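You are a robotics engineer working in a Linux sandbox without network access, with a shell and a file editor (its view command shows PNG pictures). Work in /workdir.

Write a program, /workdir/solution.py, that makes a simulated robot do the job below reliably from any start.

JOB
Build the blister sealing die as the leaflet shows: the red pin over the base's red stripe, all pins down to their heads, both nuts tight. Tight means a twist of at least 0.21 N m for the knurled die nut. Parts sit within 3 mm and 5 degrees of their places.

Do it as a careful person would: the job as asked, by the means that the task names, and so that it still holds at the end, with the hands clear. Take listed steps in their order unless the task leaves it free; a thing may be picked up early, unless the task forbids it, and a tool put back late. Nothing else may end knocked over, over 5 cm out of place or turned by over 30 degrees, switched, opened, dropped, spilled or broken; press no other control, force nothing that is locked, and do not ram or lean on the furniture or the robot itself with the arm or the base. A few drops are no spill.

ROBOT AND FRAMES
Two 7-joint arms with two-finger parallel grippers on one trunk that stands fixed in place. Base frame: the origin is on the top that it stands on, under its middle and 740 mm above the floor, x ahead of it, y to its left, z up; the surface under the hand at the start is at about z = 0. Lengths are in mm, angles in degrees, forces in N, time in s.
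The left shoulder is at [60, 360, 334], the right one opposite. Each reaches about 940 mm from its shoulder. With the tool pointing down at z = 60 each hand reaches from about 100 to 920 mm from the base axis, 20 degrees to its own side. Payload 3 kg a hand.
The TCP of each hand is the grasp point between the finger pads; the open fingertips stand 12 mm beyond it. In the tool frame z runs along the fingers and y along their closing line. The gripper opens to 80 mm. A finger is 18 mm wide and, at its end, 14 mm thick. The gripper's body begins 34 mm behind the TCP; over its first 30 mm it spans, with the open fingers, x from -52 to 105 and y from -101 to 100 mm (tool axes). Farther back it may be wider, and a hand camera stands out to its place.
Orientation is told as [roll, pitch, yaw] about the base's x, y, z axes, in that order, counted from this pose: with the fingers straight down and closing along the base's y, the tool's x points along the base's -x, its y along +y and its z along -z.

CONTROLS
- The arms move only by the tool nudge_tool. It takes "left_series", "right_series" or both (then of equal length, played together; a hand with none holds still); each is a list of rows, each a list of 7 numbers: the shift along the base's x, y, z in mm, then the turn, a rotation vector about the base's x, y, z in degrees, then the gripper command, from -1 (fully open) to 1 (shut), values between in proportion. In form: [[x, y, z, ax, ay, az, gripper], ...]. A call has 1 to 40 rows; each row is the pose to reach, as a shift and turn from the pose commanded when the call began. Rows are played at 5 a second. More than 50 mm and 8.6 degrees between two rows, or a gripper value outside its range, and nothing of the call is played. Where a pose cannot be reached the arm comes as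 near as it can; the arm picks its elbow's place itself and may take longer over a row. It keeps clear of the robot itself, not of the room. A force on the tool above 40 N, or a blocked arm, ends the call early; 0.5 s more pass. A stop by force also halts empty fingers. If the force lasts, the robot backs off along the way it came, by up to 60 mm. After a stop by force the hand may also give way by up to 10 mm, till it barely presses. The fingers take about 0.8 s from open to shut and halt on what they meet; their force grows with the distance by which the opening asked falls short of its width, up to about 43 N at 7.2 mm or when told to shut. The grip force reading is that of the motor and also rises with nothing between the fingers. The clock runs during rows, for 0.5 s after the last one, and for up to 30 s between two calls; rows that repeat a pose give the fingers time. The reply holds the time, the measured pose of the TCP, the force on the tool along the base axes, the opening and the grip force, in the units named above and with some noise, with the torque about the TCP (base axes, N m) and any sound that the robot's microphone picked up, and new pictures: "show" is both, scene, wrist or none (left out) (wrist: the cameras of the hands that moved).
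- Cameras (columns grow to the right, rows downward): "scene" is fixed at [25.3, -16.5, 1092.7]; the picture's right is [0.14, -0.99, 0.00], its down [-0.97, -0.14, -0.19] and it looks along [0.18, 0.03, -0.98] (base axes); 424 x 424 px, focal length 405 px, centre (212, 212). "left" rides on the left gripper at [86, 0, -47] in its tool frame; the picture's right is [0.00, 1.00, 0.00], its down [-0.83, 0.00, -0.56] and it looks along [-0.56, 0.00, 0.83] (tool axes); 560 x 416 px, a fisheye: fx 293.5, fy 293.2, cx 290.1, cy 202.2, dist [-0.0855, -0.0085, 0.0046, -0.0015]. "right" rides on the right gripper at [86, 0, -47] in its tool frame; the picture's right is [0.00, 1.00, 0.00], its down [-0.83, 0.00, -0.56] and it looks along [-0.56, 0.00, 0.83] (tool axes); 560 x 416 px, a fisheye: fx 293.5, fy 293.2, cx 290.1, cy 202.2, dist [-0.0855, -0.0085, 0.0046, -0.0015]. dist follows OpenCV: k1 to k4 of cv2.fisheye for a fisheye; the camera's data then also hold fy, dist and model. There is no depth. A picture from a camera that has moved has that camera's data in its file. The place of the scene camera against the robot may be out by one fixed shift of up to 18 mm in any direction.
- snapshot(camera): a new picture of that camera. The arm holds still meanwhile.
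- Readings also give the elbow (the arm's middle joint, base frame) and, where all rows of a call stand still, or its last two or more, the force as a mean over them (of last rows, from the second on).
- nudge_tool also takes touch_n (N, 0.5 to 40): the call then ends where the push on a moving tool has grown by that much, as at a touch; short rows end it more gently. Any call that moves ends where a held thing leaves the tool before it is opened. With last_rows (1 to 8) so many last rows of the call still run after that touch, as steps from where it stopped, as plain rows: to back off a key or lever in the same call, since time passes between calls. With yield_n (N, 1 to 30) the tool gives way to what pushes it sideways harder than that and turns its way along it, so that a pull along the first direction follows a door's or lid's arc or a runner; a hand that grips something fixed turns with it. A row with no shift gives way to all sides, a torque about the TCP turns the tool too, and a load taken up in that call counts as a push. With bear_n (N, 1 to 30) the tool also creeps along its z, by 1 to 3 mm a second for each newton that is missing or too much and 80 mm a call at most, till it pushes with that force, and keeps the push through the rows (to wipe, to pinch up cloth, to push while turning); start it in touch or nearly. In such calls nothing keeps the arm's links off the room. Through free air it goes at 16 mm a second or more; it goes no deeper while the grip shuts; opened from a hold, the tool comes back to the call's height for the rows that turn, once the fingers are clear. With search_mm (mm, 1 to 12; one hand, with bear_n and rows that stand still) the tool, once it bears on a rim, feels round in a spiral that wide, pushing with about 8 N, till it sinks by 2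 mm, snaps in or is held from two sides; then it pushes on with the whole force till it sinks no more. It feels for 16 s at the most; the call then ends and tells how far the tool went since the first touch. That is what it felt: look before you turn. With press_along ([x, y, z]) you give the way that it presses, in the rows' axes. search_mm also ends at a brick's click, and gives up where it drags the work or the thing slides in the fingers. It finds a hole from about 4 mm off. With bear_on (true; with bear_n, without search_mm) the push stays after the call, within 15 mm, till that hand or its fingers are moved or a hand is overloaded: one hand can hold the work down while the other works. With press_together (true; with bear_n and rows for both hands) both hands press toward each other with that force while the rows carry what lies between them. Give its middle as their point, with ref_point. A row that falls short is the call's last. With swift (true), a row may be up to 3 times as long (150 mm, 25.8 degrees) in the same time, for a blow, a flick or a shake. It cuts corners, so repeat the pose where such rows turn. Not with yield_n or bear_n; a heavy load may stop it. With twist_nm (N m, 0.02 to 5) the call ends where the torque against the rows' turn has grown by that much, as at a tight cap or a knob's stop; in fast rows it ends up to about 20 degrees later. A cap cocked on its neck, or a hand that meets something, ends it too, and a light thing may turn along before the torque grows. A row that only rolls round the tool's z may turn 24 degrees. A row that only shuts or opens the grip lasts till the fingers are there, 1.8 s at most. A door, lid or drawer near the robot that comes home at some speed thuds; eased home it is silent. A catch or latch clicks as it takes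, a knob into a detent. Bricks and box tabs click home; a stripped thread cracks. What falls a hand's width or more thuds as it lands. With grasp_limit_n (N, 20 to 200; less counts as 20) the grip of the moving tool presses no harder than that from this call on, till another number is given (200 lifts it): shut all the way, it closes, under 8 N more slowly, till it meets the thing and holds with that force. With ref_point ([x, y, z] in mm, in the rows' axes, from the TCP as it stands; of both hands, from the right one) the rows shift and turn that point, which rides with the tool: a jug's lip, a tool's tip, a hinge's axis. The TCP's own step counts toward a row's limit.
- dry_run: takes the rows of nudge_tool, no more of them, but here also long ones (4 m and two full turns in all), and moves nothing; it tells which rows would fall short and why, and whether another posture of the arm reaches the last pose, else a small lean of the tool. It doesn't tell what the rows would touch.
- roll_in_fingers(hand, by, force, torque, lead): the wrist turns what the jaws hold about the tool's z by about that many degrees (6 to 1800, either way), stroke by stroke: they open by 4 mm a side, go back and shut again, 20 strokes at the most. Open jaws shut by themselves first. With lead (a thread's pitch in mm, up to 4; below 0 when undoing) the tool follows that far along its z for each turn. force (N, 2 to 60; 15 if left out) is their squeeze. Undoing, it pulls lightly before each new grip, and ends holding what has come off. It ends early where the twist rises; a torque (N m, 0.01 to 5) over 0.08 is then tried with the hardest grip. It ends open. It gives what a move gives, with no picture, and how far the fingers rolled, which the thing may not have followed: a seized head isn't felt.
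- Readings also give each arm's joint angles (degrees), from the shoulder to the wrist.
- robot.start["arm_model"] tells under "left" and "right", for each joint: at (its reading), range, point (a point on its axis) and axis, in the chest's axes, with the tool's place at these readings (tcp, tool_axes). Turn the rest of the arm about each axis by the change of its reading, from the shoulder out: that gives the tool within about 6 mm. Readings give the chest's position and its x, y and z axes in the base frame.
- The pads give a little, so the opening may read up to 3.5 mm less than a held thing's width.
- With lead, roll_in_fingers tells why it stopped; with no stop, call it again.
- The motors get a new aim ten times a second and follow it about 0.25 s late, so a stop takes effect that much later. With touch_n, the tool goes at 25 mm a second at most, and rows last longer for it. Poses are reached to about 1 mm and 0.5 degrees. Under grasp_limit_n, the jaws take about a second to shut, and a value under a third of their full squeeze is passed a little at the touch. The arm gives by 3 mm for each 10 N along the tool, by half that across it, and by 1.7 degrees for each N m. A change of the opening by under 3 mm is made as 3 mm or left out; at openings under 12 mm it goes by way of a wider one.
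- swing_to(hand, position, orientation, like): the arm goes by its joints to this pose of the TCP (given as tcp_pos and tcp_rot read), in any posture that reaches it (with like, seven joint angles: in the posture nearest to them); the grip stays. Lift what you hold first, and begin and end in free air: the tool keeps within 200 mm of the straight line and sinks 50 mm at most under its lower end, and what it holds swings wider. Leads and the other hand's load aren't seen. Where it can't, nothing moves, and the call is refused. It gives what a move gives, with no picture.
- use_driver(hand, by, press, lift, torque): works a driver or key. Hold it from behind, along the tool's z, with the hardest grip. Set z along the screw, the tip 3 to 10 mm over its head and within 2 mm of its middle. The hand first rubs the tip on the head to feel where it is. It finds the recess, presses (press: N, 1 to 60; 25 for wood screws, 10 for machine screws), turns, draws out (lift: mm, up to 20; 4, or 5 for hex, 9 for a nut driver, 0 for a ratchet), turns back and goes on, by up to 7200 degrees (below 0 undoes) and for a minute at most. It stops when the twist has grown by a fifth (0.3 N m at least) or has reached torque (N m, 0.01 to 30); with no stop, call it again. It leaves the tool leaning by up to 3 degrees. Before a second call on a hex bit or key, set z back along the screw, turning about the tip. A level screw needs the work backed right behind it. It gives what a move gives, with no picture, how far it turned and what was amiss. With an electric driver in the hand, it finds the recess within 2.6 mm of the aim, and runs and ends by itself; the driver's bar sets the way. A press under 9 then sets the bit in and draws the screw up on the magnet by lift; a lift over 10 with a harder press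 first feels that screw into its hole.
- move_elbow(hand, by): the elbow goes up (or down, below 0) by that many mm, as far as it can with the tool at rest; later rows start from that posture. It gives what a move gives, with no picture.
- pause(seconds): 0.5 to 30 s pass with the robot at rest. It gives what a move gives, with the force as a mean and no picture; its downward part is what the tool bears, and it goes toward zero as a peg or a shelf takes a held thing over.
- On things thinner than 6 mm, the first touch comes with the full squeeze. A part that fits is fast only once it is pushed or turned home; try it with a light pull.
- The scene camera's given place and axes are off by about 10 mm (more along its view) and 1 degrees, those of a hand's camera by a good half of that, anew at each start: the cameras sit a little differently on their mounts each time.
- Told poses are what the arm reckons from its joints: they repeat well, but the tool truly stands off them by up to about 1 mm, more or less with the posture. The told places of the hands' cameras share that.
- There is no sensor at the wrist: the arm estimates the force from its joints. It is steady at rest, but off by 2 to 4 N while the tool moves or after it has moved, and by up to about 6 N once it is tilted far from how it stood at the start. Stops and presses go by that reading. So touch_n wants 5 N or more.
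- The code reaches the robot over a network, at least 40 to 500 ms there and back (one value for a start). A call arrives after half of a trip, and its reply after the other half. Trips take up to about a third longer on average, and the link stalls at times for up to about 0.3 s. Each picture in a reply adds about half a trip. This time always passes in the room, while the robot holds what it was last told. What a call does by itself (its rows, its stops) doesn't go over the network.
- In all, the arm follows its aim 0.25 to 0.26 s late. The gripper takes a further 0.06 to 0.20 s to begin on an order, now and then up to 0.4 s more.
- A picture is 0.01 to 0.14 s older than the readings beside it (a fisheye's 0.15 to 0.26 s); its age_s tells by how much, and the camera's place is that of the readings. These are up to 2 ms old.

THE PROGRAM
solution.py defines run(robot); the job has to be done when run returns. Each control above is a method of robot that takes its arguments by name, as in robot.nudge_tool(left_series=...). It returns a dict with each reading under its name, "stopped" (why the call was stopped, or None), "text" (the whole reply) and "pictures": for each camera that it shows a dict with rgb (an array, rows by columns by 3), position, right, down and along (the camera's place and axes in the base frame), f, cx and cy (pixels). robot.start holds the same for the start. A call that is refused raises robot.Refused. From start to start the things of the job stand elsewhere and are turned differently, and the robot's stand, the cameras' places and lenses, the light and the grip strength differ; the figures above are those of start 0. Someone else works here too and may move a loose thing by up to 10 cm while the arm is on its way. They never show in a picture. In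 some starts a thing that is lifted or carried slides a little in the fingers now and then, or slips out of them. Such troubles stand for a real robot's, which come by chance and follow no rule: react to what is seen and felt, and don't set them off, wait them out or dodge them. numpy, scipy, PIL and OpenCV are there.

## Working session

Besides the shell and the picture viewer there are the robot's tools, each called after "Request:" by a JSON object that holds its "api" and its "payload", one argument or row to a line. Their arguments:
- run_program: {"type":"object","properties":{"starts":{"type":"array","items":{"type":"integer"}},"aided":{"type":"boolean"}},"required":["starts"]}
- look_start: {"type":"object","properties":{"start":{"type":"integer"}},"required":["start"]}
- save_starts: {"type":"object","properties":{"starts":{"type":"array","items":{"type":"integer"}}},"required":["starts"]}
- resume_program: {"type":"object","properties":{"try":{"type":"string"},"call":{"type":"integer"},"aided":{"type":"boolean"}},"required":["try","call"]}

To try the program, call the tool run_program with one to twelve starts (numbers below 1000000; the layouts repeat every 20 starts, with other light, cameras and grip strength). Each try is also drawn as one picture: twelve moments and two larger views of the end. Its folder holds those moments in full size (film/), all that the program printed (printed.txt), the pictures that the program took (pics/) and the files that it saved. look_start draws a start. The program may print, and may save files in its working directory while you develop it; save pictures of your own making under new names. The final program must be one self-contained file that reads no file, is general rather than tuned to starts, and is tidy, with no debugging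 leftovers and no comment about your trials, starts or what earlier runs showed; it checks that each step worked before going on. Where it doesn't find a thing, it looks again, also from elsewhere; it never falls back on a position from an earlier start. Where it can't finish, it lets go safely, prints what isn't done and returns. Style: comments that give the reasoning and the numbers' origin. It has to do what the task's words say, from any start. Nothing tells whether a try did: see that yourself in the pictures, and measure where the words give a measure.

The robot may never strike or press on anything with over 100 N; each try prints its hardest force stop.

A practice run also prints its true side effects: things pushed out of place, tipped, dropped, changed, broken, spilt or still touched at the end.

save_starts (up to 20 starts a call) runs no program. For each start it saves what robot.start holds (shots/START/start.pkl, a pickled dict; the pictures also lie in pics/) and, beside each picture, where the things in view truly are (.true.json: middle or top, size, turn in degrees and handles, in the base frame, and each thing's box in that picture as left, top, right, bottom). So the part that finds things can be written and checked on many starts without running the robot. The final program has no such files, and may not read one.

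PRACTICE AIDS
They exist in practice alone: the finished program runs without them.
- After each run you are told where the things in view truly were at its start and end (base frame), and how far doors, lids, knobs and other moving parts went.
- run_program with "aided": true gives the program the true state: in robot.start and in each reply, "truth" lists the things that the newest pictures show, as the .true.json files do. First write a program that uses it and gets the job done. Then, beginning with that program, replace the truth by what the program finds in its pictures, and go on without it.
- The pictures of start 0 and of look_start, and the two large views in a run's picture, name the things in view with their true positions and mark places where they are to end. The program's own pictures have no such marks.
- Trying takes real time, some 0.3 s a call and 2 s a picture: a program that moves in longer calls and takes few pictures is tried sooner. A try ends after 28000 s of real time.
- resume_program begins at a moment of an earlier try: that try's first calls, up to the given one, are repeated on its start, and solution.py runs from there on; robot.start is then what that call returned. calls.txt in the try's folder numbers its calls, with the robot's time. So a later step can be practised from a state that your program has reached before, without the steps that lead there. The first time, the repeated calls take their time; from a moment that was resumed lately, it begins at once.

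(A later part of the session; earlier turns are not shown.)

```bash
cd /workdir; cat > lib0.py <<'EOF'
import numpy as np, math, pickle
from scipy.spatial.transform import Rotation as Rot
R0=np.diag([-1.,1.,-1.])
def rpy(r,p,y): return Rot.from_euler('xyz',[r,p,y],degrees=True).as_matrix()@R0
class Bot:
    def __init__(s,robot):
        s.r=robot; s.last=robot.start; s.g={'left':-1,'right':-1}
        s.p={h:np.array(s.last[h+'_tcp_pos'],float) for h in s.g}
        s.R={h:rpy(*s.last[h+'_tcp_rot']) for h in s.g}
    def go(s,h,p=None,R=None,g=None,step=45,**k):
        p=s.p[h] if p is None else np.array(p,float); R=s.R[h] if R is None else R
        if g is not None: s.g[h]=g
        d=p-s.p[h]; rv=Rot.from_matrix(R@s.R[h].T).as_rotvec(degrees=True)
        n=max(1,int(math.ceil(max(np.linalg.norm(d)/step,np.linalg.norm(rv)/8))))
        rows=[[*(d*i/n),*(rv*i/n),s.g[h]] for i in range(1,n+1)]
        rows=[[float(x) for x in r] for r in rows]
        k.setdefault('show','none')
        s.last=s.r.nudge_tool(**{h+'_series':rows},**k)
        s.p[h]=p; s.R[h]=R
        print(h,p.round(1),'->',s.last[h+'_tcp_pos'],s.last[h+'_tcp_rot'],s.last['stopped'],s.last[h+'_wrist_force'],s.last[h+'_grip_width'],s.last['time'])
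        return s.last
EOF
cat lib0.py > solution.py; cat >> solution.py <<'EOF'
def run(robot):
    b=Bot(robot)
    for h in b.g: b.go(h,b.p[h]+[0,0,400-b.p[h][2]])
    b.go('left',[350,400,380]); b.go('right',[350,-400,380])
    r=robot.snapshot(camera='scene'); print(r['text']); print(r.keys())
    for y in (150,20,-110):
        b.go('left',[440,y,250],rpy(0,-25,0)); r=robot.snapshot(camera='left')
        b.go('left',[430,y,150],rpy(0,-25,0)); r=robot.snapshot(camera='left')
    b.go('left',[300,20,250],rpy(0,25,0)); r=robot.snapshot(camera='left')
    b.go('left',[280,20,120],rpy(0,0,0)); r=robot.snapshot(camera='left')
    b.go('left',[230,130,90],rpy(0,0,0)); r=robot.snapshot(camera='left')
    b.go('left',[380,60,70],rpy(0,0,0)); r=robot.snapshot(camera='left')
    b.go('left',[280,355,250],rpy(0,25,0)); r=robot.snapshot(camera='left')
    b.go('left',[230,355,110],rpy(0,0,0)); r=robot.snapshot(camera='left')
    b.go('left',[130,355,60],rpy(0,-10,0)); r=robot.snapshot(camera='left')
    b.go('right',[300,-315,250],rpy(0,25,0)); r=robot.snapshot(camera='right')
    b.go('right',[400,-290,90],rpy(0,0,0)); r=robot.snapshot(camera='right')
    b.go('right',[200,-315,90],rpy(0,0,0)); r=robot.snapshot(camera='right')
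    print(r['text'])
EOF
```

```text
(no output)
```

Request:
{"api": "run_program", "payload": {
  "starts": [0],
  "aided": true
}}

```text
start 0: the program ran to its end; ended at 39 s after 37 calls; force stops 0; side effects: none; picture: runs/003_start0/film.png
truly, at the start (base frame, mm): brown cavity plate middle [280.0, 355.0, 21.0], turned -90.0 degrees; orange sealing gasket middle [280.0, -315.0, 19.0], turned -90.0 degrees; brass guide pin middle [426.0, 49.0, 18.0], turned -117.0 degrees; brass guide pin middle [394.0, -66.0, 18.0], turned -75.0 degrees; red stop pin middle [373.0, 69.0, 18.0], turned 126.0 degrees; die spacer middle [434.0, -210.0, 18.0], turned -101.0 degrees; die spacer middle [424.0, -259.0, 18.0], turned -101.0 degrees; knurled die nut middle [415.0, -308.0, 12.0], turned -101.0 degrees; knurled die nut middle [405.0, -362.0, 12.0], turned -101.0 degrees; leaflet middle [609.0, 20.0, 133.0], turned -91.0 degrees; die parts tray middle [419.0, -289.0, 6.0], turned -101.0 degrees
truly, at the end (base frame, mm): brown cavity plate middle [280.0, 355.0, 21.0], turned -90.0 degrees; orange sealing gasket middle [280.0, -315.0, 19.0], turned -90.0 degrees; brass guide pin middle [426.0, 49.0, 18.0], turned -117.0 degrees; brass guide pin middle [394.0, -66.0, 18.0], turned -75.0 degrees; brass guide pin middle [130.0, 59.0, 18.0], turned 78.0 degrees; red stop pin middle [373.0, 69.0, 18.0], turned 126.0 degrees; die spacer middle [434.0, -210.0, 18.0], turned -101.0 degrees; die spacer middle [424.0, -259.0, 18.0], turned -101.0 degrees; knurled die nut middle [415.0, -308.0, 12.0], turned -101.0 degrees; knurled die nut middle [405.0, -362.0, 12.0], turned -101.0 degrees; die parts tray middle [419.0, -289.0, 6.0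], turned -101.0 degrees; leaflet middle [609.0, 20.0, 133.0], turned -91.0 degrees
left [632.7 267.2 400. ] -> [632.0, 267.9, 400.2] [0.0, 0.0, -0.1] None [0.7, 0.5, -0.8] 80.2 1.2
right [ 606.3 -269.1  400. ] -> [605.7, -269.3, 400.6] [0.0, 0.0, 0.0] None [0.6, 1.9, -1.8] 80.2 2.2
left [350. 400. 380.] -> [350.7, 399.8, 381.0] [0.0, 0.0, -0.1] None [0.7, 0.0, -0.6] 80.2 5.0
right [ 350. -400.  380.] -> [351.0, -399.3, 380.9] [0.0, 0.0, 0.0] None [0.9, 0.1, -0.3] 80.2 7.7
taken
dict_keys(['stopped', 'text', 'taken', 'truth', 'pictures'])
left [440. 150. 250.] -> [439.8, 150.7, 249.4] [-0.1, -24.7, -0.1] None [1.1, 0.8, -0.3] 80.2 10.7
left [430. 150. 150.] -> [429.5, 150.1, 149.6] [0.1, -25.2, -0.1] None [0.2, -0.1, 0.3] 80.2 12.1
left [440.  20. 250.] -> [439.6, 20.0, 250.8] [0.2, -25.1, -0.1] None [1.2, 0.0, 0.3] 80.2 13.7
left [430.  20. 150.] -> [429.3, 19.9, 149.5] [0.1, -25.2, -0.1] None [0.9, -0.3, -0.2] 80.2 15.1
left [ 440. -110.  250.] -> [439.1, -110.0, 250.0] [0.2, -25.0, -0.1] None [1.0, -0.2, 0.1] 80.2 16.7
left [ 430. -110.  150.] -> [430.3, -108.5, 150.0] [0.0, -25.2, 0.0] None [0.8, -0.1, 0.3] 80.2 18.1
left [300.  20. 250.] -> [299.6, 20.3, 250.1] [0.1, 24.9, 0.2] None [0.9, 0.6, 0.3] 80.2 20.4
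left [280.  20. 120.] -> [279.7, 20.4, 120.5] [0.1, 0.1, 0.0] None [1.2, 0.6, 0.6] 80.2 21.9
left [230. 130.  90.] -> [229.3, 130.7, 89.3] [0.0, -0.1, -0.1] None [0.7, -0.3, -0.3] 80.2 24.1
left [380.  60.  70.] -> [379.9, 60.1, 69.6] [0.1, 0.1, -0.1] None [1.2, 1.3, -0.1] 80.2 26.4
left [280. 355. 250.] -> [279.3, 354.6, 249.9] [-0.3, 24.7, -0.3] None [0.0, 0.2, 0.1] 80.2 29.5
left [230. 355. 110.] -> [261.2, 354.9, 197.1] [0.1, 15.9, 0.2] None [0.8, 1.8, 0.2] 80.2 31.0
left [130. 355.  60.] -> [261.1, 355.2, 197.1] [0.1, 15.9, 0.2] None [0.9, 1.4, 0.3] 80.2 31.9
right [ 300. -315.  250.] -> [300.5, -314.7, 250.3] [-0.1, 25.3, 0.0] None [0.7, 0.1, 0.5] 80.2 33.7
right [ 400. -290.   90.] -> [400.6, -289.9, 90.4] [0.0, 0.5, -0.1] None [-0.6, 1.8, -0.5] 80.2 35.4
right [ 200. -315.   90.] -> [307.8, -301.7, 90.1] [0.0, 0.1, -0.2] None [0.7, 0.2, 0.3] 80.2 38.6
taken
```

```bash
cd /workdir; ls runs/003_start0 runs/003_start0/pics; cat runs/003_start0/calls.txt | cut -c1-200; cat > mont.py <<'EOF'
import sys
from PIL import Image, ImageDraw
def mont(out,files,cols=3,scale=1.0):
    ims=[Image.open(f).convert('RGB') for f in files]
    w=int(max(i.width for i in ims)*scale); h=int(max(i.height for i in ims)*scale)
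    rows=(len(ims)+cols-1)//cols
    W=Image.new('RGB',(w*cols,h*rows))
    for k,(im,f) in enumerate(zip(ims,files)):
        im=im.resize((int(im.width*scale),int(im.height*scale)),Image.LANCZOS)
        ImageDraw.Draw(im).text((2,2),f[-28:],fill=(255,255,0))
        W.paste(im,((k%cols)*w,(k//cols)*h))
    W.save(out)
if __name__=='__main__':
    mont(sys.argv[1],sys.argv[4:],int(sys.argv[2]),float(sys.argv[3]))
EOF
python3 mont.py v/a.png 3 1 $(ls runs/003_start0/pics/*left.png | sed -n 2,7p);  python3 mont.py v/b.png 3 1 $(ls runs/003_start0/pics/*left.png | sed -n 8,13p) $(ls runs/003_start0/pics/*right.png | sed -n 2,4p)
```

```text
runs/003_start0:
calls.txt
film
film.png
pics
printed.txt
solution.py

runs/003_start0/pics:
000_left.json
000_left.png
000_right.json
000_right.png
000_scene.json
000_scene.png
006_scene.json
006_scene.png
008_left.json
008_left.png
010_left.json
010_left.png
013_left.json
013_left.png
015_left.json
015_left.png
017_left.json
017_left.png
019_left.json
019_left.png
022_left.json
022_left.png
024_left.json
024_left.png
026_left.json
026_left.png
029_left.json
029_left.png
031_left.json
031_left.png
033_left.json
033_left.png
036_left.json
036_left.png
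038_right.json
038_right.png
040_right.json
040_right.png
043_right.json
043_right.png
1 1.2 s nudge_tool
2 2.2 s nudge_tool
3 5.0 s nudge_tool
4 7.7 s nudge_tool
5 7.8 s snapshot
6 10.7 s nudge_tool
7 10.8 s snapshot
8 12.1 s nudge_tool
9 12.2 s snapshot
10 13.7 s nudge_tool
11 13.8 s snapshot
12 15.1 s nudge_tool
13 15.2 s snapshot
14 16.7 s nudge_tool
15 16.8 s snapshot
16 18.1 s nudge_tool
17 18.1 s snapshot
18 20.4 s nudge_tool
19 20.4 s snapshot
20 21.9 s nudge_tool
21 22.0 s snapshot
22 24.1 s nudge_tool
23 24.2 s snapshot
24 26.4 s nudge_tool
25 26.5 s snapshot
26 29.5 s nudge_tool
27 29.6 s snapshot
28 31.0 s nudge_tool
29 31.1 s snapshot
30 31.9 s nudge_tool
31 32.0 s snapshot
32 33.7 s nudge_tool
33 33.8 s snapshot
34 35.4 s nudge_tool
35 35.5 s snapshot
36 38.6 s nudge_tool
37 38.7 s snapshot
```

View /workdir/v/a.png

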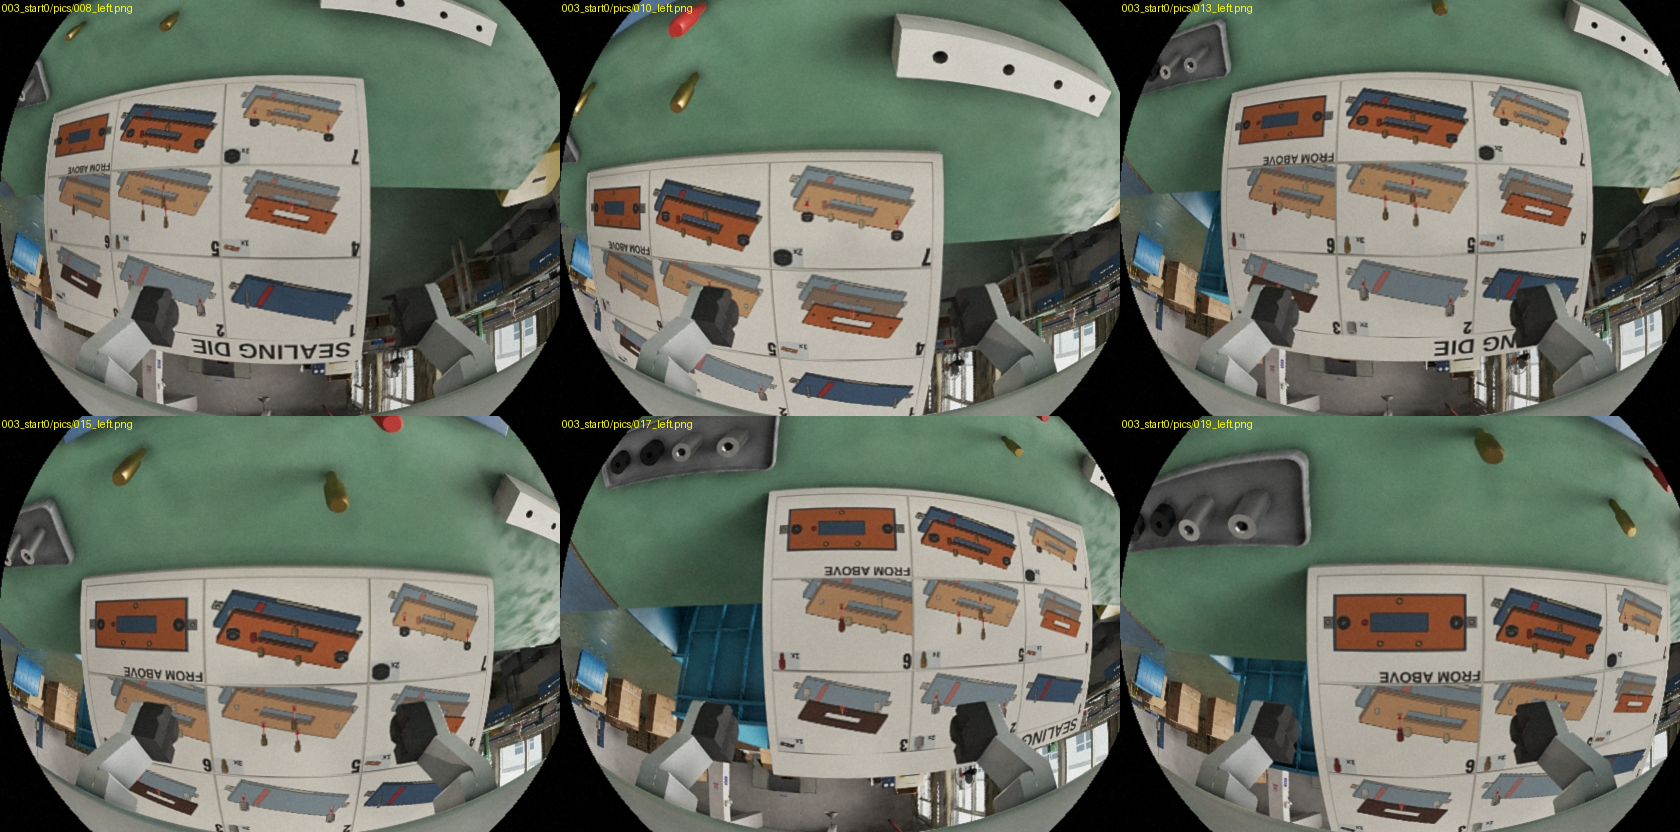

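View /workdir/v/b.png

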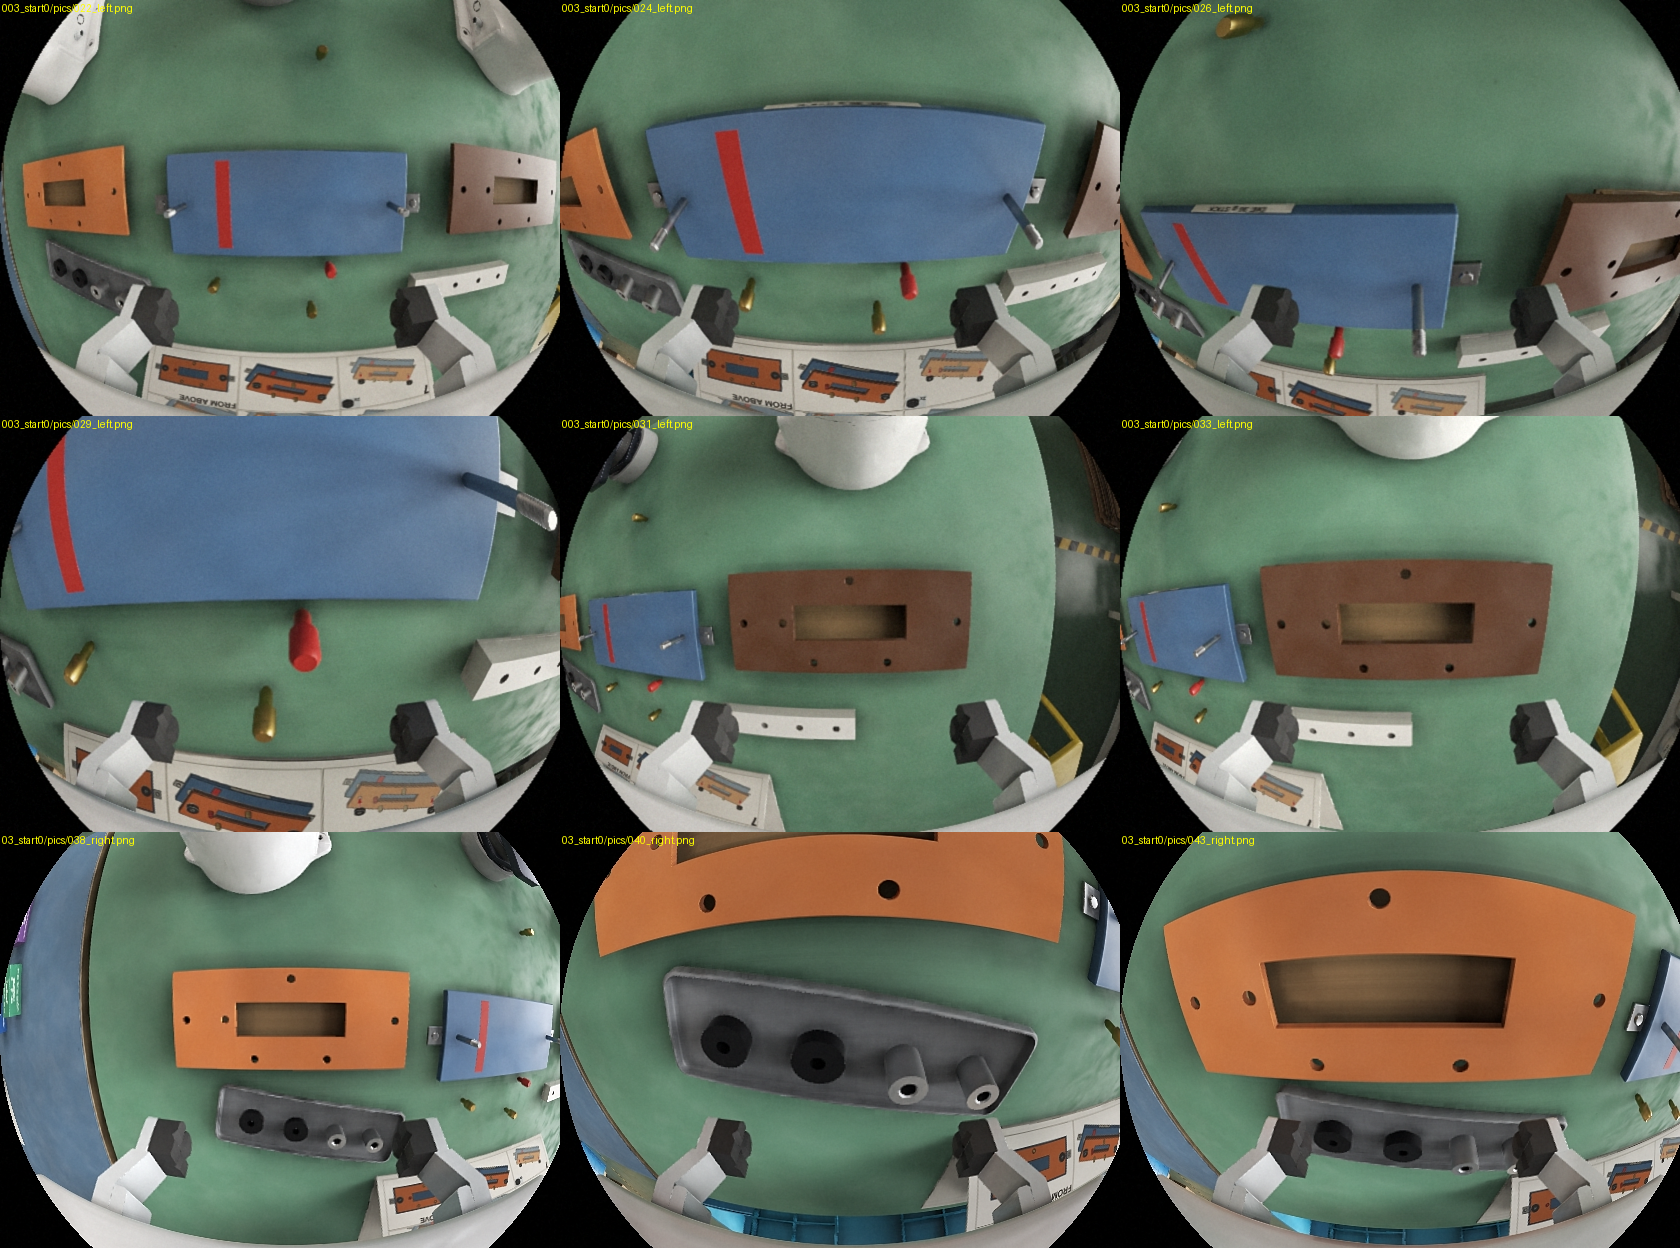

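```bash
cd /workdir; cat > camlib.py <<'EOF'
import numpy as np, json, cv2
from PIL import Image
def load(png):
    c=json.load(open(png[:-4]+'.json'))
    for k in ('position','right','down','along','dist'):
        if k in c: c[k]=np.array(c[k],float)
    c['rgb']=np.array(Image.open(png).convert('RGB')); return c
def proj(c,P):
    d=np.asarray(P,float)-c['position']
    x,y,z=d@c['right'],d@c['down'],d@c['along']
    if c.get('model')=='fisheye':
        r=np.hypot(x,y)+1e-9; t=np.arctan2(r,z); k=c['dist']; t2=t*t
        s=t*(1+t2*(k[0]+t2*(k[1]+t2*(k[2]+t2*k[3]))))/r
        return np.stack([c['f']*x*s+c['cx'],c['fy']*y*s+c['cy']],-1)
    return np.stack([c['f']*x/z+c['cx'],c['f']*y/z+c['cy']],-1)
def ray(c,uv):
    uv=np.asarray(uv,float)
    a=(uv[...,0]-c['cx'])/c['f']; b=(uv[...,1]-c['cy'])/c.get('fy',c['f'])
    if c.get('model')=='fisheye':
        td=np.hypot(a,b)+1e-9; t=td.copy(); k=c['dist']
        for _ in range(20):
            t2=t*t; t=td/(1+t2*(k[0]+t2*(k[1]+t2*(k[2]+t2*k[3]))))
        x,y,z=a/td*np.sin(t),b/td*np.sin(t),np.cos(t)
    else: x,y,z=a,b,np.ones_like(a)
    return x[...,None]*c['right']+y[...,None]*c['down']+z[...,None]*c['along']
def onz(c,uv,z):
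    r=ray(c,uv); return c['position']+r*((z-c['position'][2])/r[...,2])[...,None]
def warp(c,o,u,v,w,h):
    j,i=np.meshgrid(np.arange(w),np.arange(h))
    P=np.array(o,float)+j[...,None]*np.array(u,float)+i[...,None]*np.array(v,float)
    m=proj(c,P).astype(np.float32)
    return cv2.remap(c['rgb'],m[...,0],m[...,1],cv2.INTER_CUBIC)
def top(c,x0,x1,y0,y1,z,res):
    return warp(c,[x1,y1,z],[0,-res,0],[-res,0,0],int((y1-y0)/res),int((x1-x0)/res))
EOF
python3 -c "
from camlib import *
out=[]
for n in ['013','015','017','019']:
    c=load(f'runs/003_start0/pics/{n}_left.png')
    up=np.array([0.47,0,0.88])
    im=warp(c,np.array([515,240,0])+up*310,[0,-.5,0],-up*.5,880,620)
    out.append(im)
Image.fromarray(np.vstack([np.hstack(out[:2]),np.hstack(out[2:])])).save('v/a.png')
"
```

```text
(no output)
```

View /workdir/v/a.png

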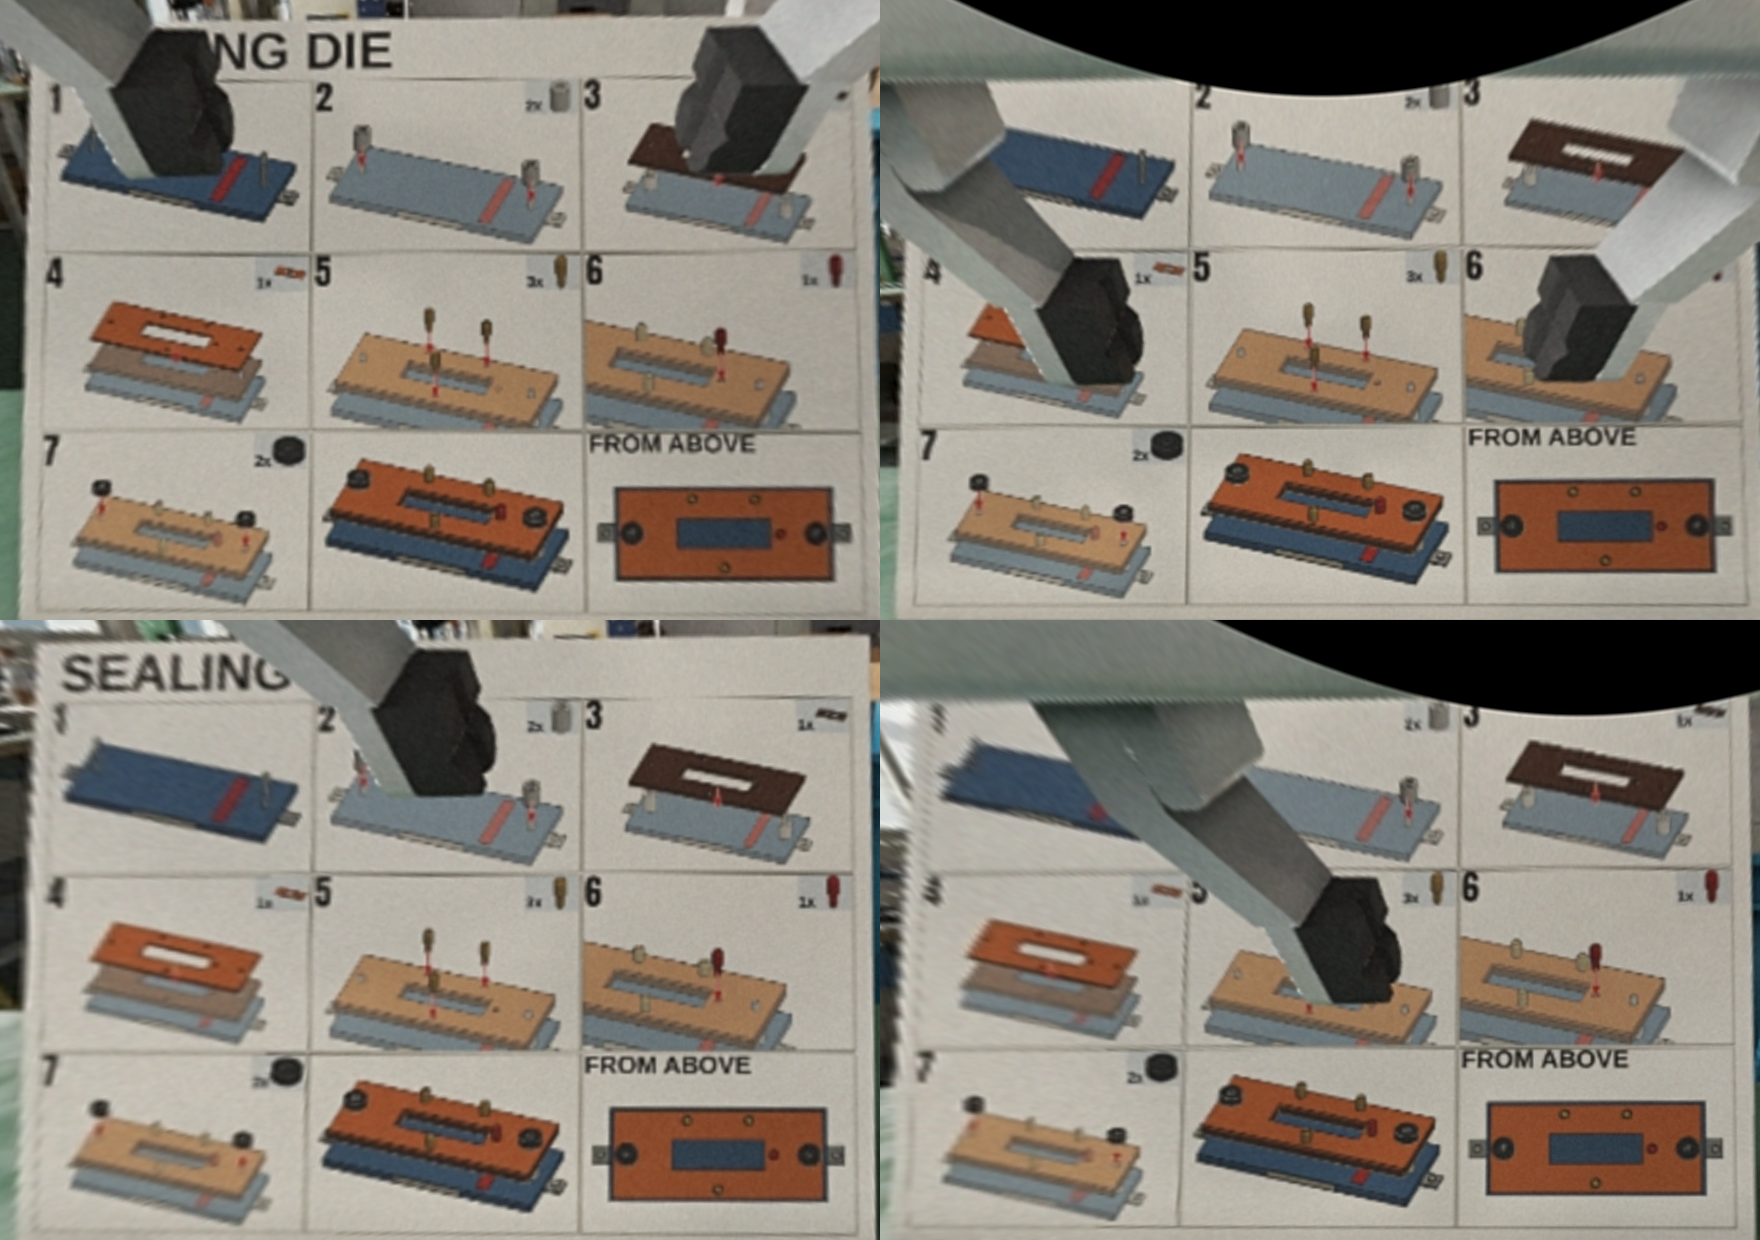

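```bash
cd /workdir; python3 -c "
from camlib import *
def grid(im,x1,y1,res):
    im=im.copy()
    for k in range(-600,700,20):
        j=int(round((y1-k)/res)); i=int(round((x1-k)/res))
        if 0<=j<im.shape[1]: cv2.line(im,(j,0),(j,6),(255,255,0)); cv2.putText(im,str(k),(j-10,18),0,.33,(255,255,0))
        if 0<=i<im.shape[0]: cv2.line(im,(0,i),(6,i),(255,255,0)); cv2.putText(im,str(k),(8,i+4),0,.33,(255,255,0))
    return im
a=grid(top(load('runs/003_start0/pics/033_left.png'),200,360,175,535,26,.25),360,535,.25)
b=grid(top(load('runs/003_start0/pics/043_right.png'),200,360,-495,-135,21,.25),360,-135,.25)
Image.fromarray(np.vstack([a,b])).save('v/a.png')
a=grid(top(load('runs/003_start0/pics/024_left.png'),200,360,-160,200,12,.25),360,200,.25)
b=grid(top(load('runs/003_start0/pics/022_left.png'),200,360,-160,200,12,.25),360,200,.25)
Image.fromarray(np.vstack([a,b])).save('v/b.png')
im=Image.open('runs/003_start0/pics/029_left.png')
W=Image.new('RGB',(1600,1000))
W.paste(im.crop((250,170,350,340)).resize((500,850),Image.BICUBIC),(0,0))
W.paste(im.crop((450,30,560,130)).resize((550,500),Image.BICUBIC),(500,0))
W.paste(im.crop((90,270,200,370)).resize((550,500),Image.BICUBIC),(500,500))
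W.paste(Image.open('runs/003_start0/pics/040_right.png').crop((215,180,395,280)).resize((550,305),Image.BICUBIC),(1050,0))
W.paste(Image.open('runs/003_start0/pics/026_left.png').crop((250,260,360,370)).resize((550,550),Image.BICUBIC),(1050,400))
W.save('v/c.png')
"
```

```text
(no output)
```

View /workdir/v/a.png

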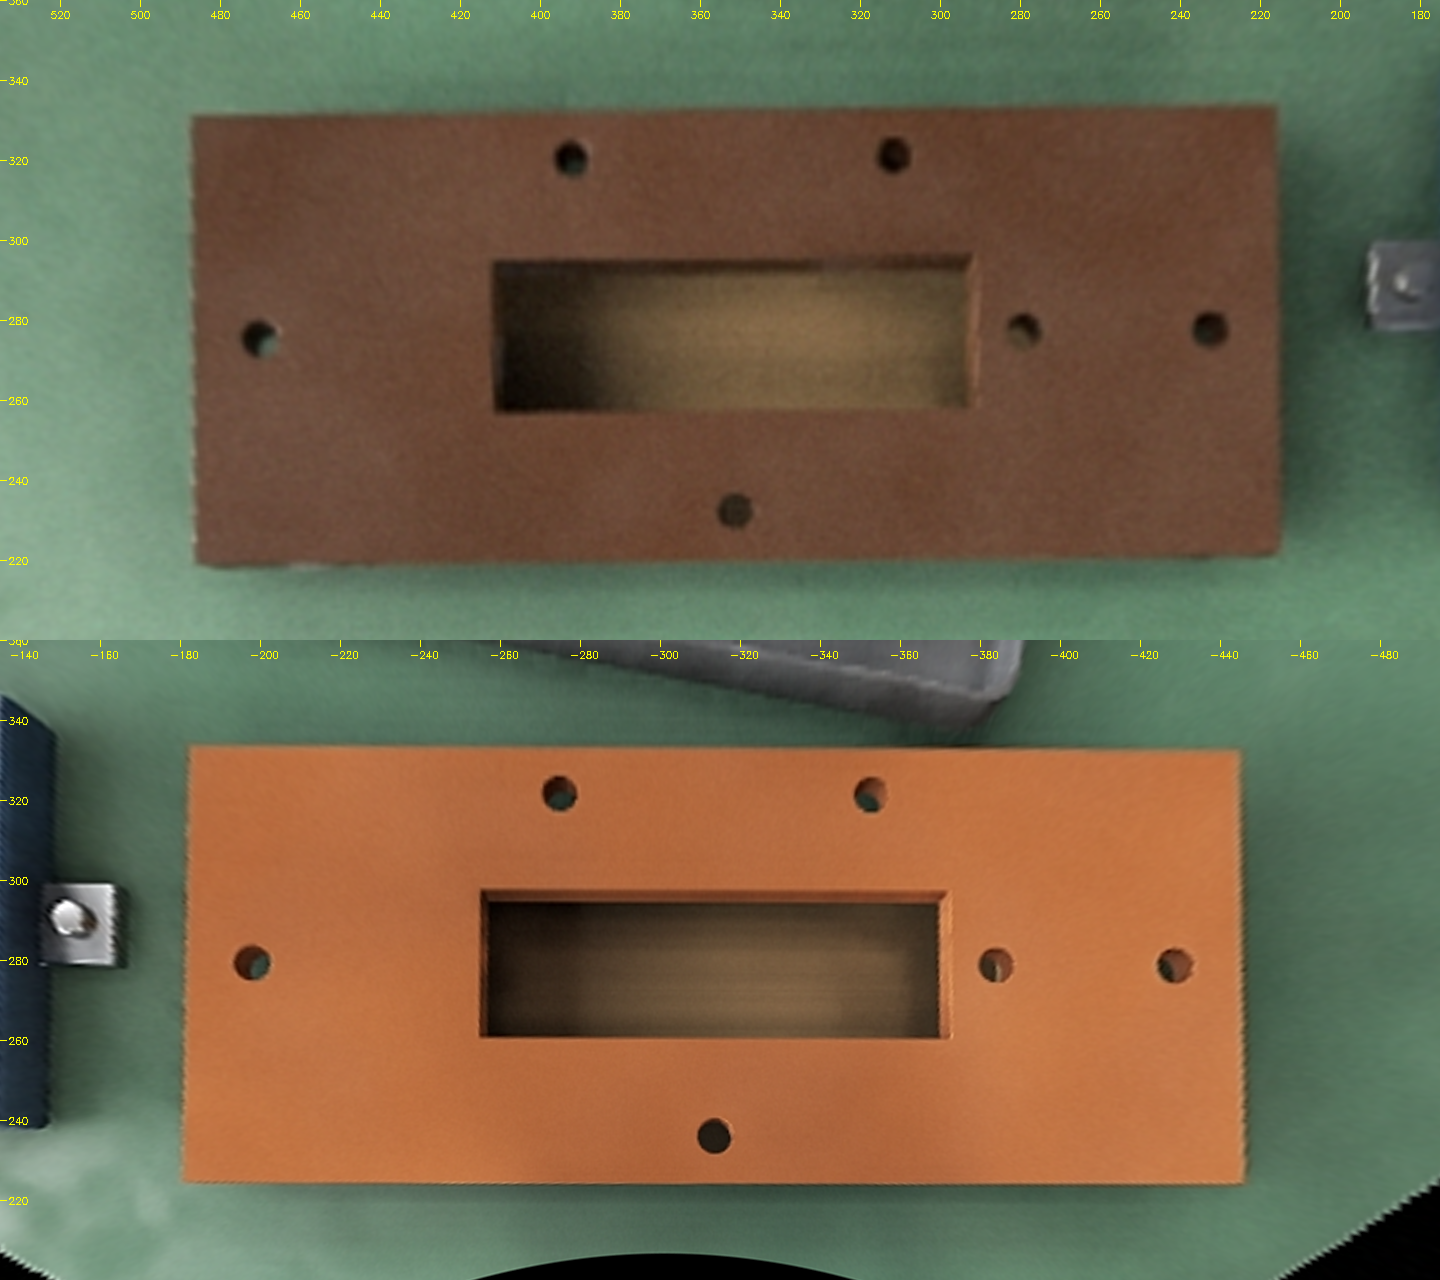

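View /workdir/v/c.png

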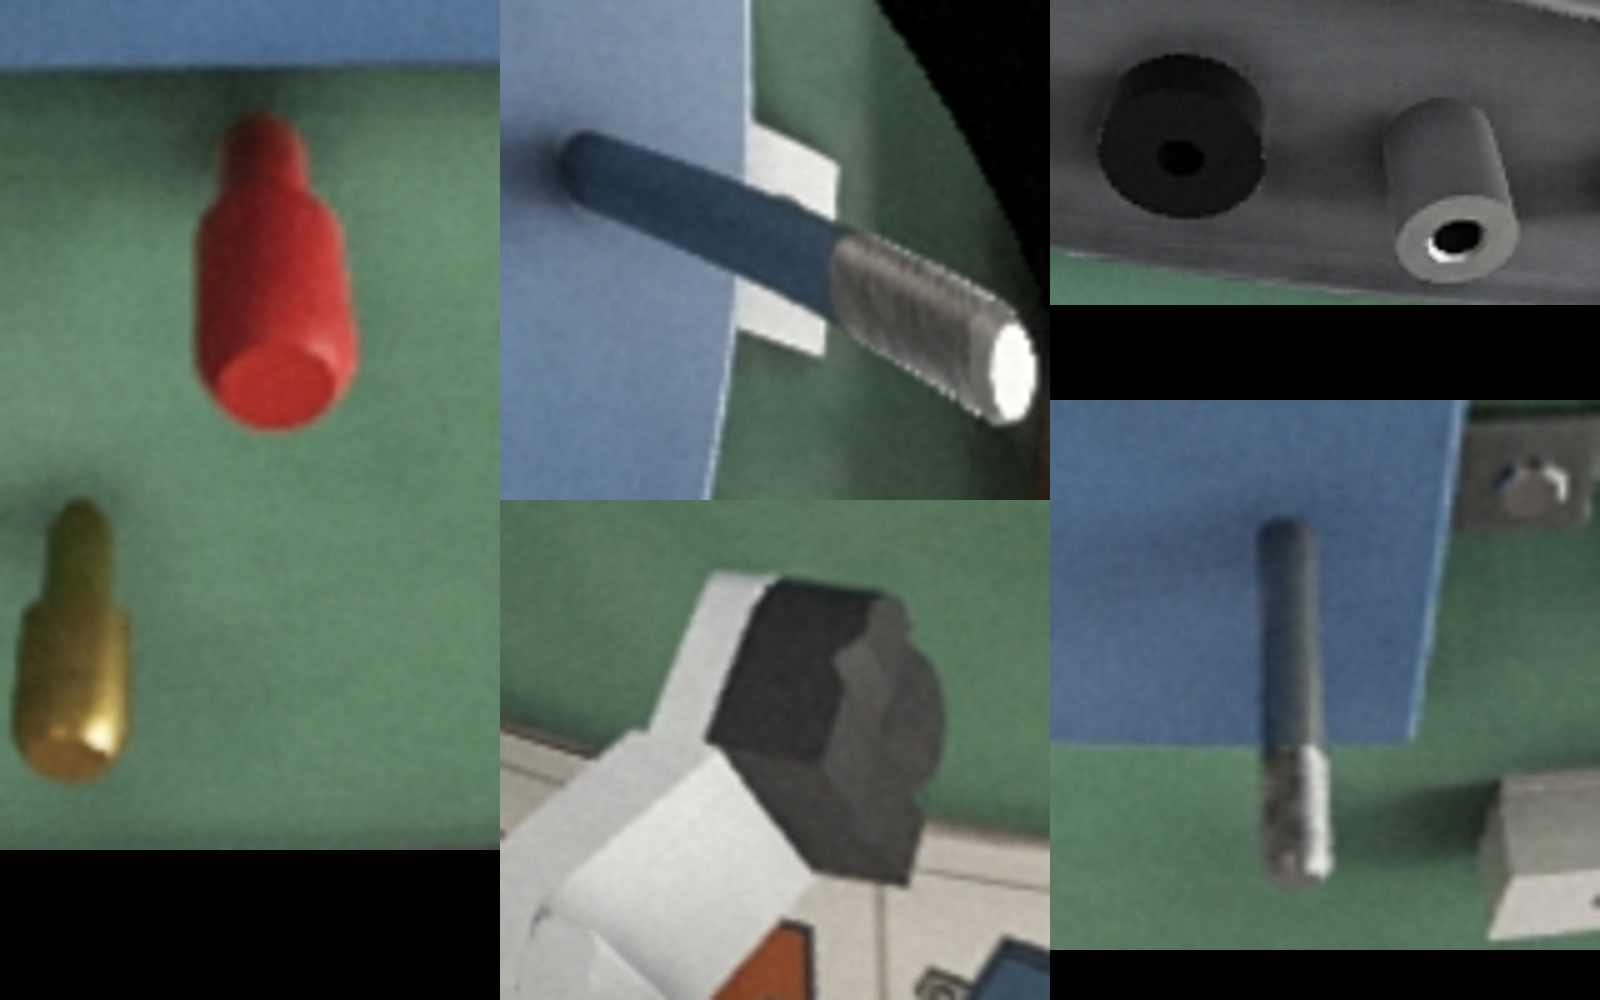

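```bash
cd /workdir; cat > kin0.py <<'EOF'
class Chain:
    def __init__(s,m,chest):
        s.at=np.array(m['at']); s.lim=np.array(m['range']); s.pt=np.array(m['point'])+chest
        s.ax=np.array(m['axis']); s.ax/=np.linalg.norm(s.ax,axis=1)[:,None]
        s.tcp=np.array(m['tcp'])+chest; s.R=Rot.from_matrix(np.array(m['tool_axes']).T).as_matrix()
    def fk(s,q):
        R=np.eye(3); t=np.zeros(3); pts=[]; axs=[]
        Rs=Rot.from_rotvec(s.ax*np.radians(q-s.at)[:,None]).as_matrix()
        for i in range(7):
            p=R@s.pt[i]+t; pts.append(p); axs.append(R@s.ax[i])
            R=R@Rs[i]; t=p-R@s.pt[i]
        return R@s.tcp+t,R@s.R,np.array(pts),np.array(axs)
    def ik(s,p,R,q,it=100,margin=3):
        q=np.array(q,float)
        for _ in range(it):
            pp,RR,pts,axs=s.fk(q)
            e=np.r_[p-pp,300*Rot.from_matrix(R@RR.T).as_rotvec()]
            if np.linalg.norm(e)<0.05: break
            J=np.vstack([np.cross(axs,pp-pts).T,300*axs.T])
            for k in range(2):
                dq=np.degrees(J.T@np.linalg.solve(J@J.T+100*np.eye(6),e))
                bad=((q<=s.lim[:,0]+margin)&(dq<0))|((q>=s.lim[:,1]-margin)&(dq>0))
                if not bad.any(): break
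                J[:,bad]=0
            dq*=min(1,15/max(1e-9,np.abs(dq).max()))
            q=np.clip(q+dq,s.lim[:,0]+margin,s.lim[:,1]-margin)
        return q,np.linalg.norm(e)
EOF
cat lib0.py kin0.py > solution.py; cat >> solution.py <<'EOF'
def run(robot):
    b=Bot(robot)
    for h in b.g: b.go(h,b.p[h]+[0,0,400-b.p[h][2]])
    b.go('left',[350,400,380]); b.go('right',[350,-400,380])
    b.go('right',[340,-315,120],rpy(0,0,90))
    print(b.last['text'])
    for tgt in ([317,-315,30],[267,-365,30],[267,-415,30],[267,-465,30],[192,-365,30],[230,-248,70],[230,-198,70]):
        for yaw in (-180,-90,0,90):
            d=np.array(tgt)-b.p['right']
            r=robot.dry_run(right_series=[[0,0,0,0,0,yaw-90,-1],[float(d[0]),float(d[1]),0,0,0,yaw-90,-1],[*map(float,d),0,0,yaw-90,-1]])
            print(tgt,yaw,r['text'])
    print(r)
    b.go('right',[350,-400,380],rpy(0,0,0))
    b.go('left',[300,0,200])
    # small steps
    for i in range(6):
        r=robot.pause(seconds=0.5); print(r['left_tcp_pos'],r['left_tcp_rot'],r['left_wrist_force'],r['left_ft_torque'],r['left_joint angles'])
    for i in range(3):
        r=robot.snapshot(camera='left'); c=r['pictures']['left']; print(c['position'],c['right'],c['down'],c['along'])
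    for ax in range(3):
        for s in (0.3,0.3,0.3,0.3,0.3,-0.3,-0.3,-0.3,-0.3,-0.3,-0.3,-0.3):
            d=np.zeros(3); d[ax]=s; b.go('left',b.p['left']+d)
    for y in (0.2,0.4,0.6,0.8,1,0.8,0.6,0.4,0.2,0,-.2,-.4): b.go('left',None,rpy(0,0,y))
    b.go('left',[300,-40,120],rpy(0,0,-90))
    b.go('left',[290,-120,90],rpy(-25,0,0)@R0@rpy(0,0,-90)); robot.snapshot(camera='left')
    b.go('left',[290,-300,90],rpy(0,0,0)@R0@rpy(0,0,-90)); robot.snapshot(camera='left')
    b.go('left',[290,-340,70],rpy(0,0,0)@R0@rpy(0,0,-90)); robot.snapshot(camera='left')
    b.go('left',[200,-150,60],rpy(-10,0,0)@R0@rpy(0,0,-120)); robot.snapshot(camera='left')
    b.go('left',[200,-100,250],rpy(0,0,0)); robot.snapshot(camera='scene')
EOF
```

```text
(no output)
```

Request:
{"api": "run_program", "payload": {
  "starts": [0],
  "aided": true
}}

```text
start 0: the program ran to its end; ended at 79 s after 103 calls; force stops 0; side effects: none; picture: runs/004_start0/film.png
truly, at the start (base frame, mm): brown cavity plate middle [280.0, 355.0, 21.0], turned -90.0 degrees; orange sealing gasket middle [280.0, -315.0, 19.0], turned -90.0 degrees; brass guide pin middle [426.0, 49.0, 18.0], turned -117.0 degrees; brass guide pin middle [394.0, -66.0, 18.0], turned -75.0 degrees; red stop pin middle [373.0, 69.0, 18.0], turned 126.0 degrees; die spacer middle [434.0, -210.0, 18.0], turned -101.0 degrees; die spacer middle [424.0, -259.0, 18.0], turned -101.0 degrees; knurled die nut middle [415.0, -308.0, 12.0], turned -101.0 degrees; knurled die nut middle [405.0, -362.0, 12.0], turned -101.0 degrees; leaflet middle [609.0, 20.0, 133.0], turned -91.0 degrees; die parts tray middle [419.0, -289.0, 6.0], turned -101.0 degrees
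truly, at the end (base frame, mm): brown cavity plate middle [280.0, 355.0, 21.0], turned -90.0 degrees; orange sealing gasket middle [280.0, -315.0, 19.0], turned -90.0 degrees; brass guide pin middle [426.0, 49.0, 18.0], turned -117.0 degrees; brass guide pin middle [394.0, -66.0, 18.0], turned -75.0 degrees; brass guide pin middle [130.0, 59.0, 18.0], turned 78.0 degrees; red stop pin middle [373.0, 69.0, 18.0], turned 126.0 degrees; die spacer middle [434.0, -210.0, 18.0], turned -101.0 degrees; die spacer middle [424.0, -259.0, 18.0], turned -101.0 degrees; knurled die nut middle [415.0, -308.0, 12.0], turned -101.0 degrees; knurled die nut middle [405.0, -362.0, 12.0], turned -101.0 degrees; die parts tray middle [419.0, -289.0, 6.0], turned -101.0 degrees; leaflet middle [609.0, 20.0, 133.0], turned -91.0 degrees
4, 200.9] [0.0, 0.0, -0.1] None [1.6, 1.5, 0.0] 80.2 51.1
left [299.4  -0.6 201.2] -> [299.2, -0.4, 201.0] [0.0, 0.0, -0.1] None [1.5, 1.4, 0.1] 80.2 51.9
left [299.4  -0.6 200.9] -> [299.1, -0.4, 201.0] [0.0, 0.0, -0.1] None [1.6, 1.5, -0.1] 80.2 52.7
left [299.4  -0.6 200.6] -> [299.1, -0.4, 201.0] [0.0, 0.0, -0.1] None [1.6, 1.6, -0.3] 80.2 53.5
left [299.4  -0.6 200.3] -> [299.3, -0.2, 200.0] [0.0, 0.0, -0.1] None [1.6, 1.7, 0.1] 80.2 54.3
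left [299.4  -0.6 200. ] -> [299.4, -0.3, 200.1] [0.0, 0.0, -0.1] None [1.4, 1.5, 0.2] 80.2 55.1
left [299.4  -0.6 199.7] -> [299.3, -0.3, 200.0] [0.0, 0.0, -0.1] None [1.7, 1.6, 0.2] 80.2 55.9
left [299.4  -0.6 199.4] -> [299.4, -0.3, 200.1] [0.0, 0.0, -0.1] None [1.6, 1.7, 0.5] 80.2 56.7
left [299.4  -0.6 199.4] -> [299.4, -0.3, 200.1] [0.0, 0.0, -0.1] None [1.5, 1.6, 0.3] 80.2 57.5
left [299.4  -0.6 199.4] -> [299.4, -0.1, 198.8] [0.0, 0.0, 0.4] None [0.9, 1.2, -0.2] 80.2 58.3
left [299.4  -0.6 199.4] -> [299.5, -0.2, 198.9] [0.0, 0.0, 0.4] None [0.8, 1.3, -0.1] 80.2 59.1
left [299.4  -0.6 199.4] -> [299.5, -0.1, 198.9] [0.0, 0.0, 0.9] None [1.1, 0.9, 0.0] 80.2 59.9
left [299.4  -0.6 199.4] -> [299.4, -0.1, 198.9] [0.0, 0.0, 0.9] None [1.2, 0.8, 0.3] 80.2 60.8
left [299.4  -0.6 199.4] -> [299.4, -0.1, 198.9] [0.0, 0.0, 0.9] None [1.1, 1.0, 0.3] 80.2 61.6
left [299.4  -0.6 199.4] -> [299.5, -0.1, 198.9] [0.0, 0.0, 0.9] None [1.0, 0.8, 0.2] 80.2 62.4
left [299.4  -0.6 199.4] -> [299.4, -0.1, 198.8] [0.0, 0.0, 0.4] None [0.9, 0.7, 0.1] 80.2 63.2
left [299.4  -0.6 199.4] -> [299.4, -0.1, 198.8] [0.0, 0.0, 0.4] None [0.8, 0.8, 0.1] 80.2 64.0
left [299.4  -0.6 199.4] -> [299.4, 0.0, 199.3] [0.0, 0.0, -0.1] None [1.1, 0.6, 0.2] 80.2 64.8
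left [299.4  -0.6 199.4] -> [299.4, 0.1, 199.2] [0.0, 0.0, -0.1] None [1.0, 0.7, 0.5] 80.2 65.6
left [299.4  -0.6 199.4] -> [299.4, 0.0, 199.2] [0.0, 0.0, -0.1] None [0.9, 0.5, 0.2] 80.2 66.4
left [300. -40. 120.] -> [299.7, -40.0, 119.6] [-0.2, 0.2, -90.2] None [1.5, 0.8, -1.1] 80.2 69.4
left [ 290. -120.   90.] -> [289.7, -119.5, 89.6] [-0.2, -25.0, -89.8] None [0.6, 0.3, -1.1] 80.2 70.8
left [ 290. -300.   90.] -> [289.9, -299.6, 89.4] [-0.1, 0.4, -90.1] None [1.4, -0.9, -0.8] 80.2 72.4
left [ 290. -340.   70.] -> [289.9, -339.5, 70.7] [-0.1, 0.2, -90.1] None [0.6, 0.5, -0.4] 80.2 73.3
left [ 200. -150.   60.] -> [199.0, -149.6, 60.1] [5.2, -8.8, -120.4] None [0.2, 0.1, -0.2] 80.2 75.1
left [ 200. -100.  250.] -> [199.9, -99.3, 250.0] [0.1, -0.2, 0.3] None [-0.6, 0.4, -1.5] 80.2 79.1
```

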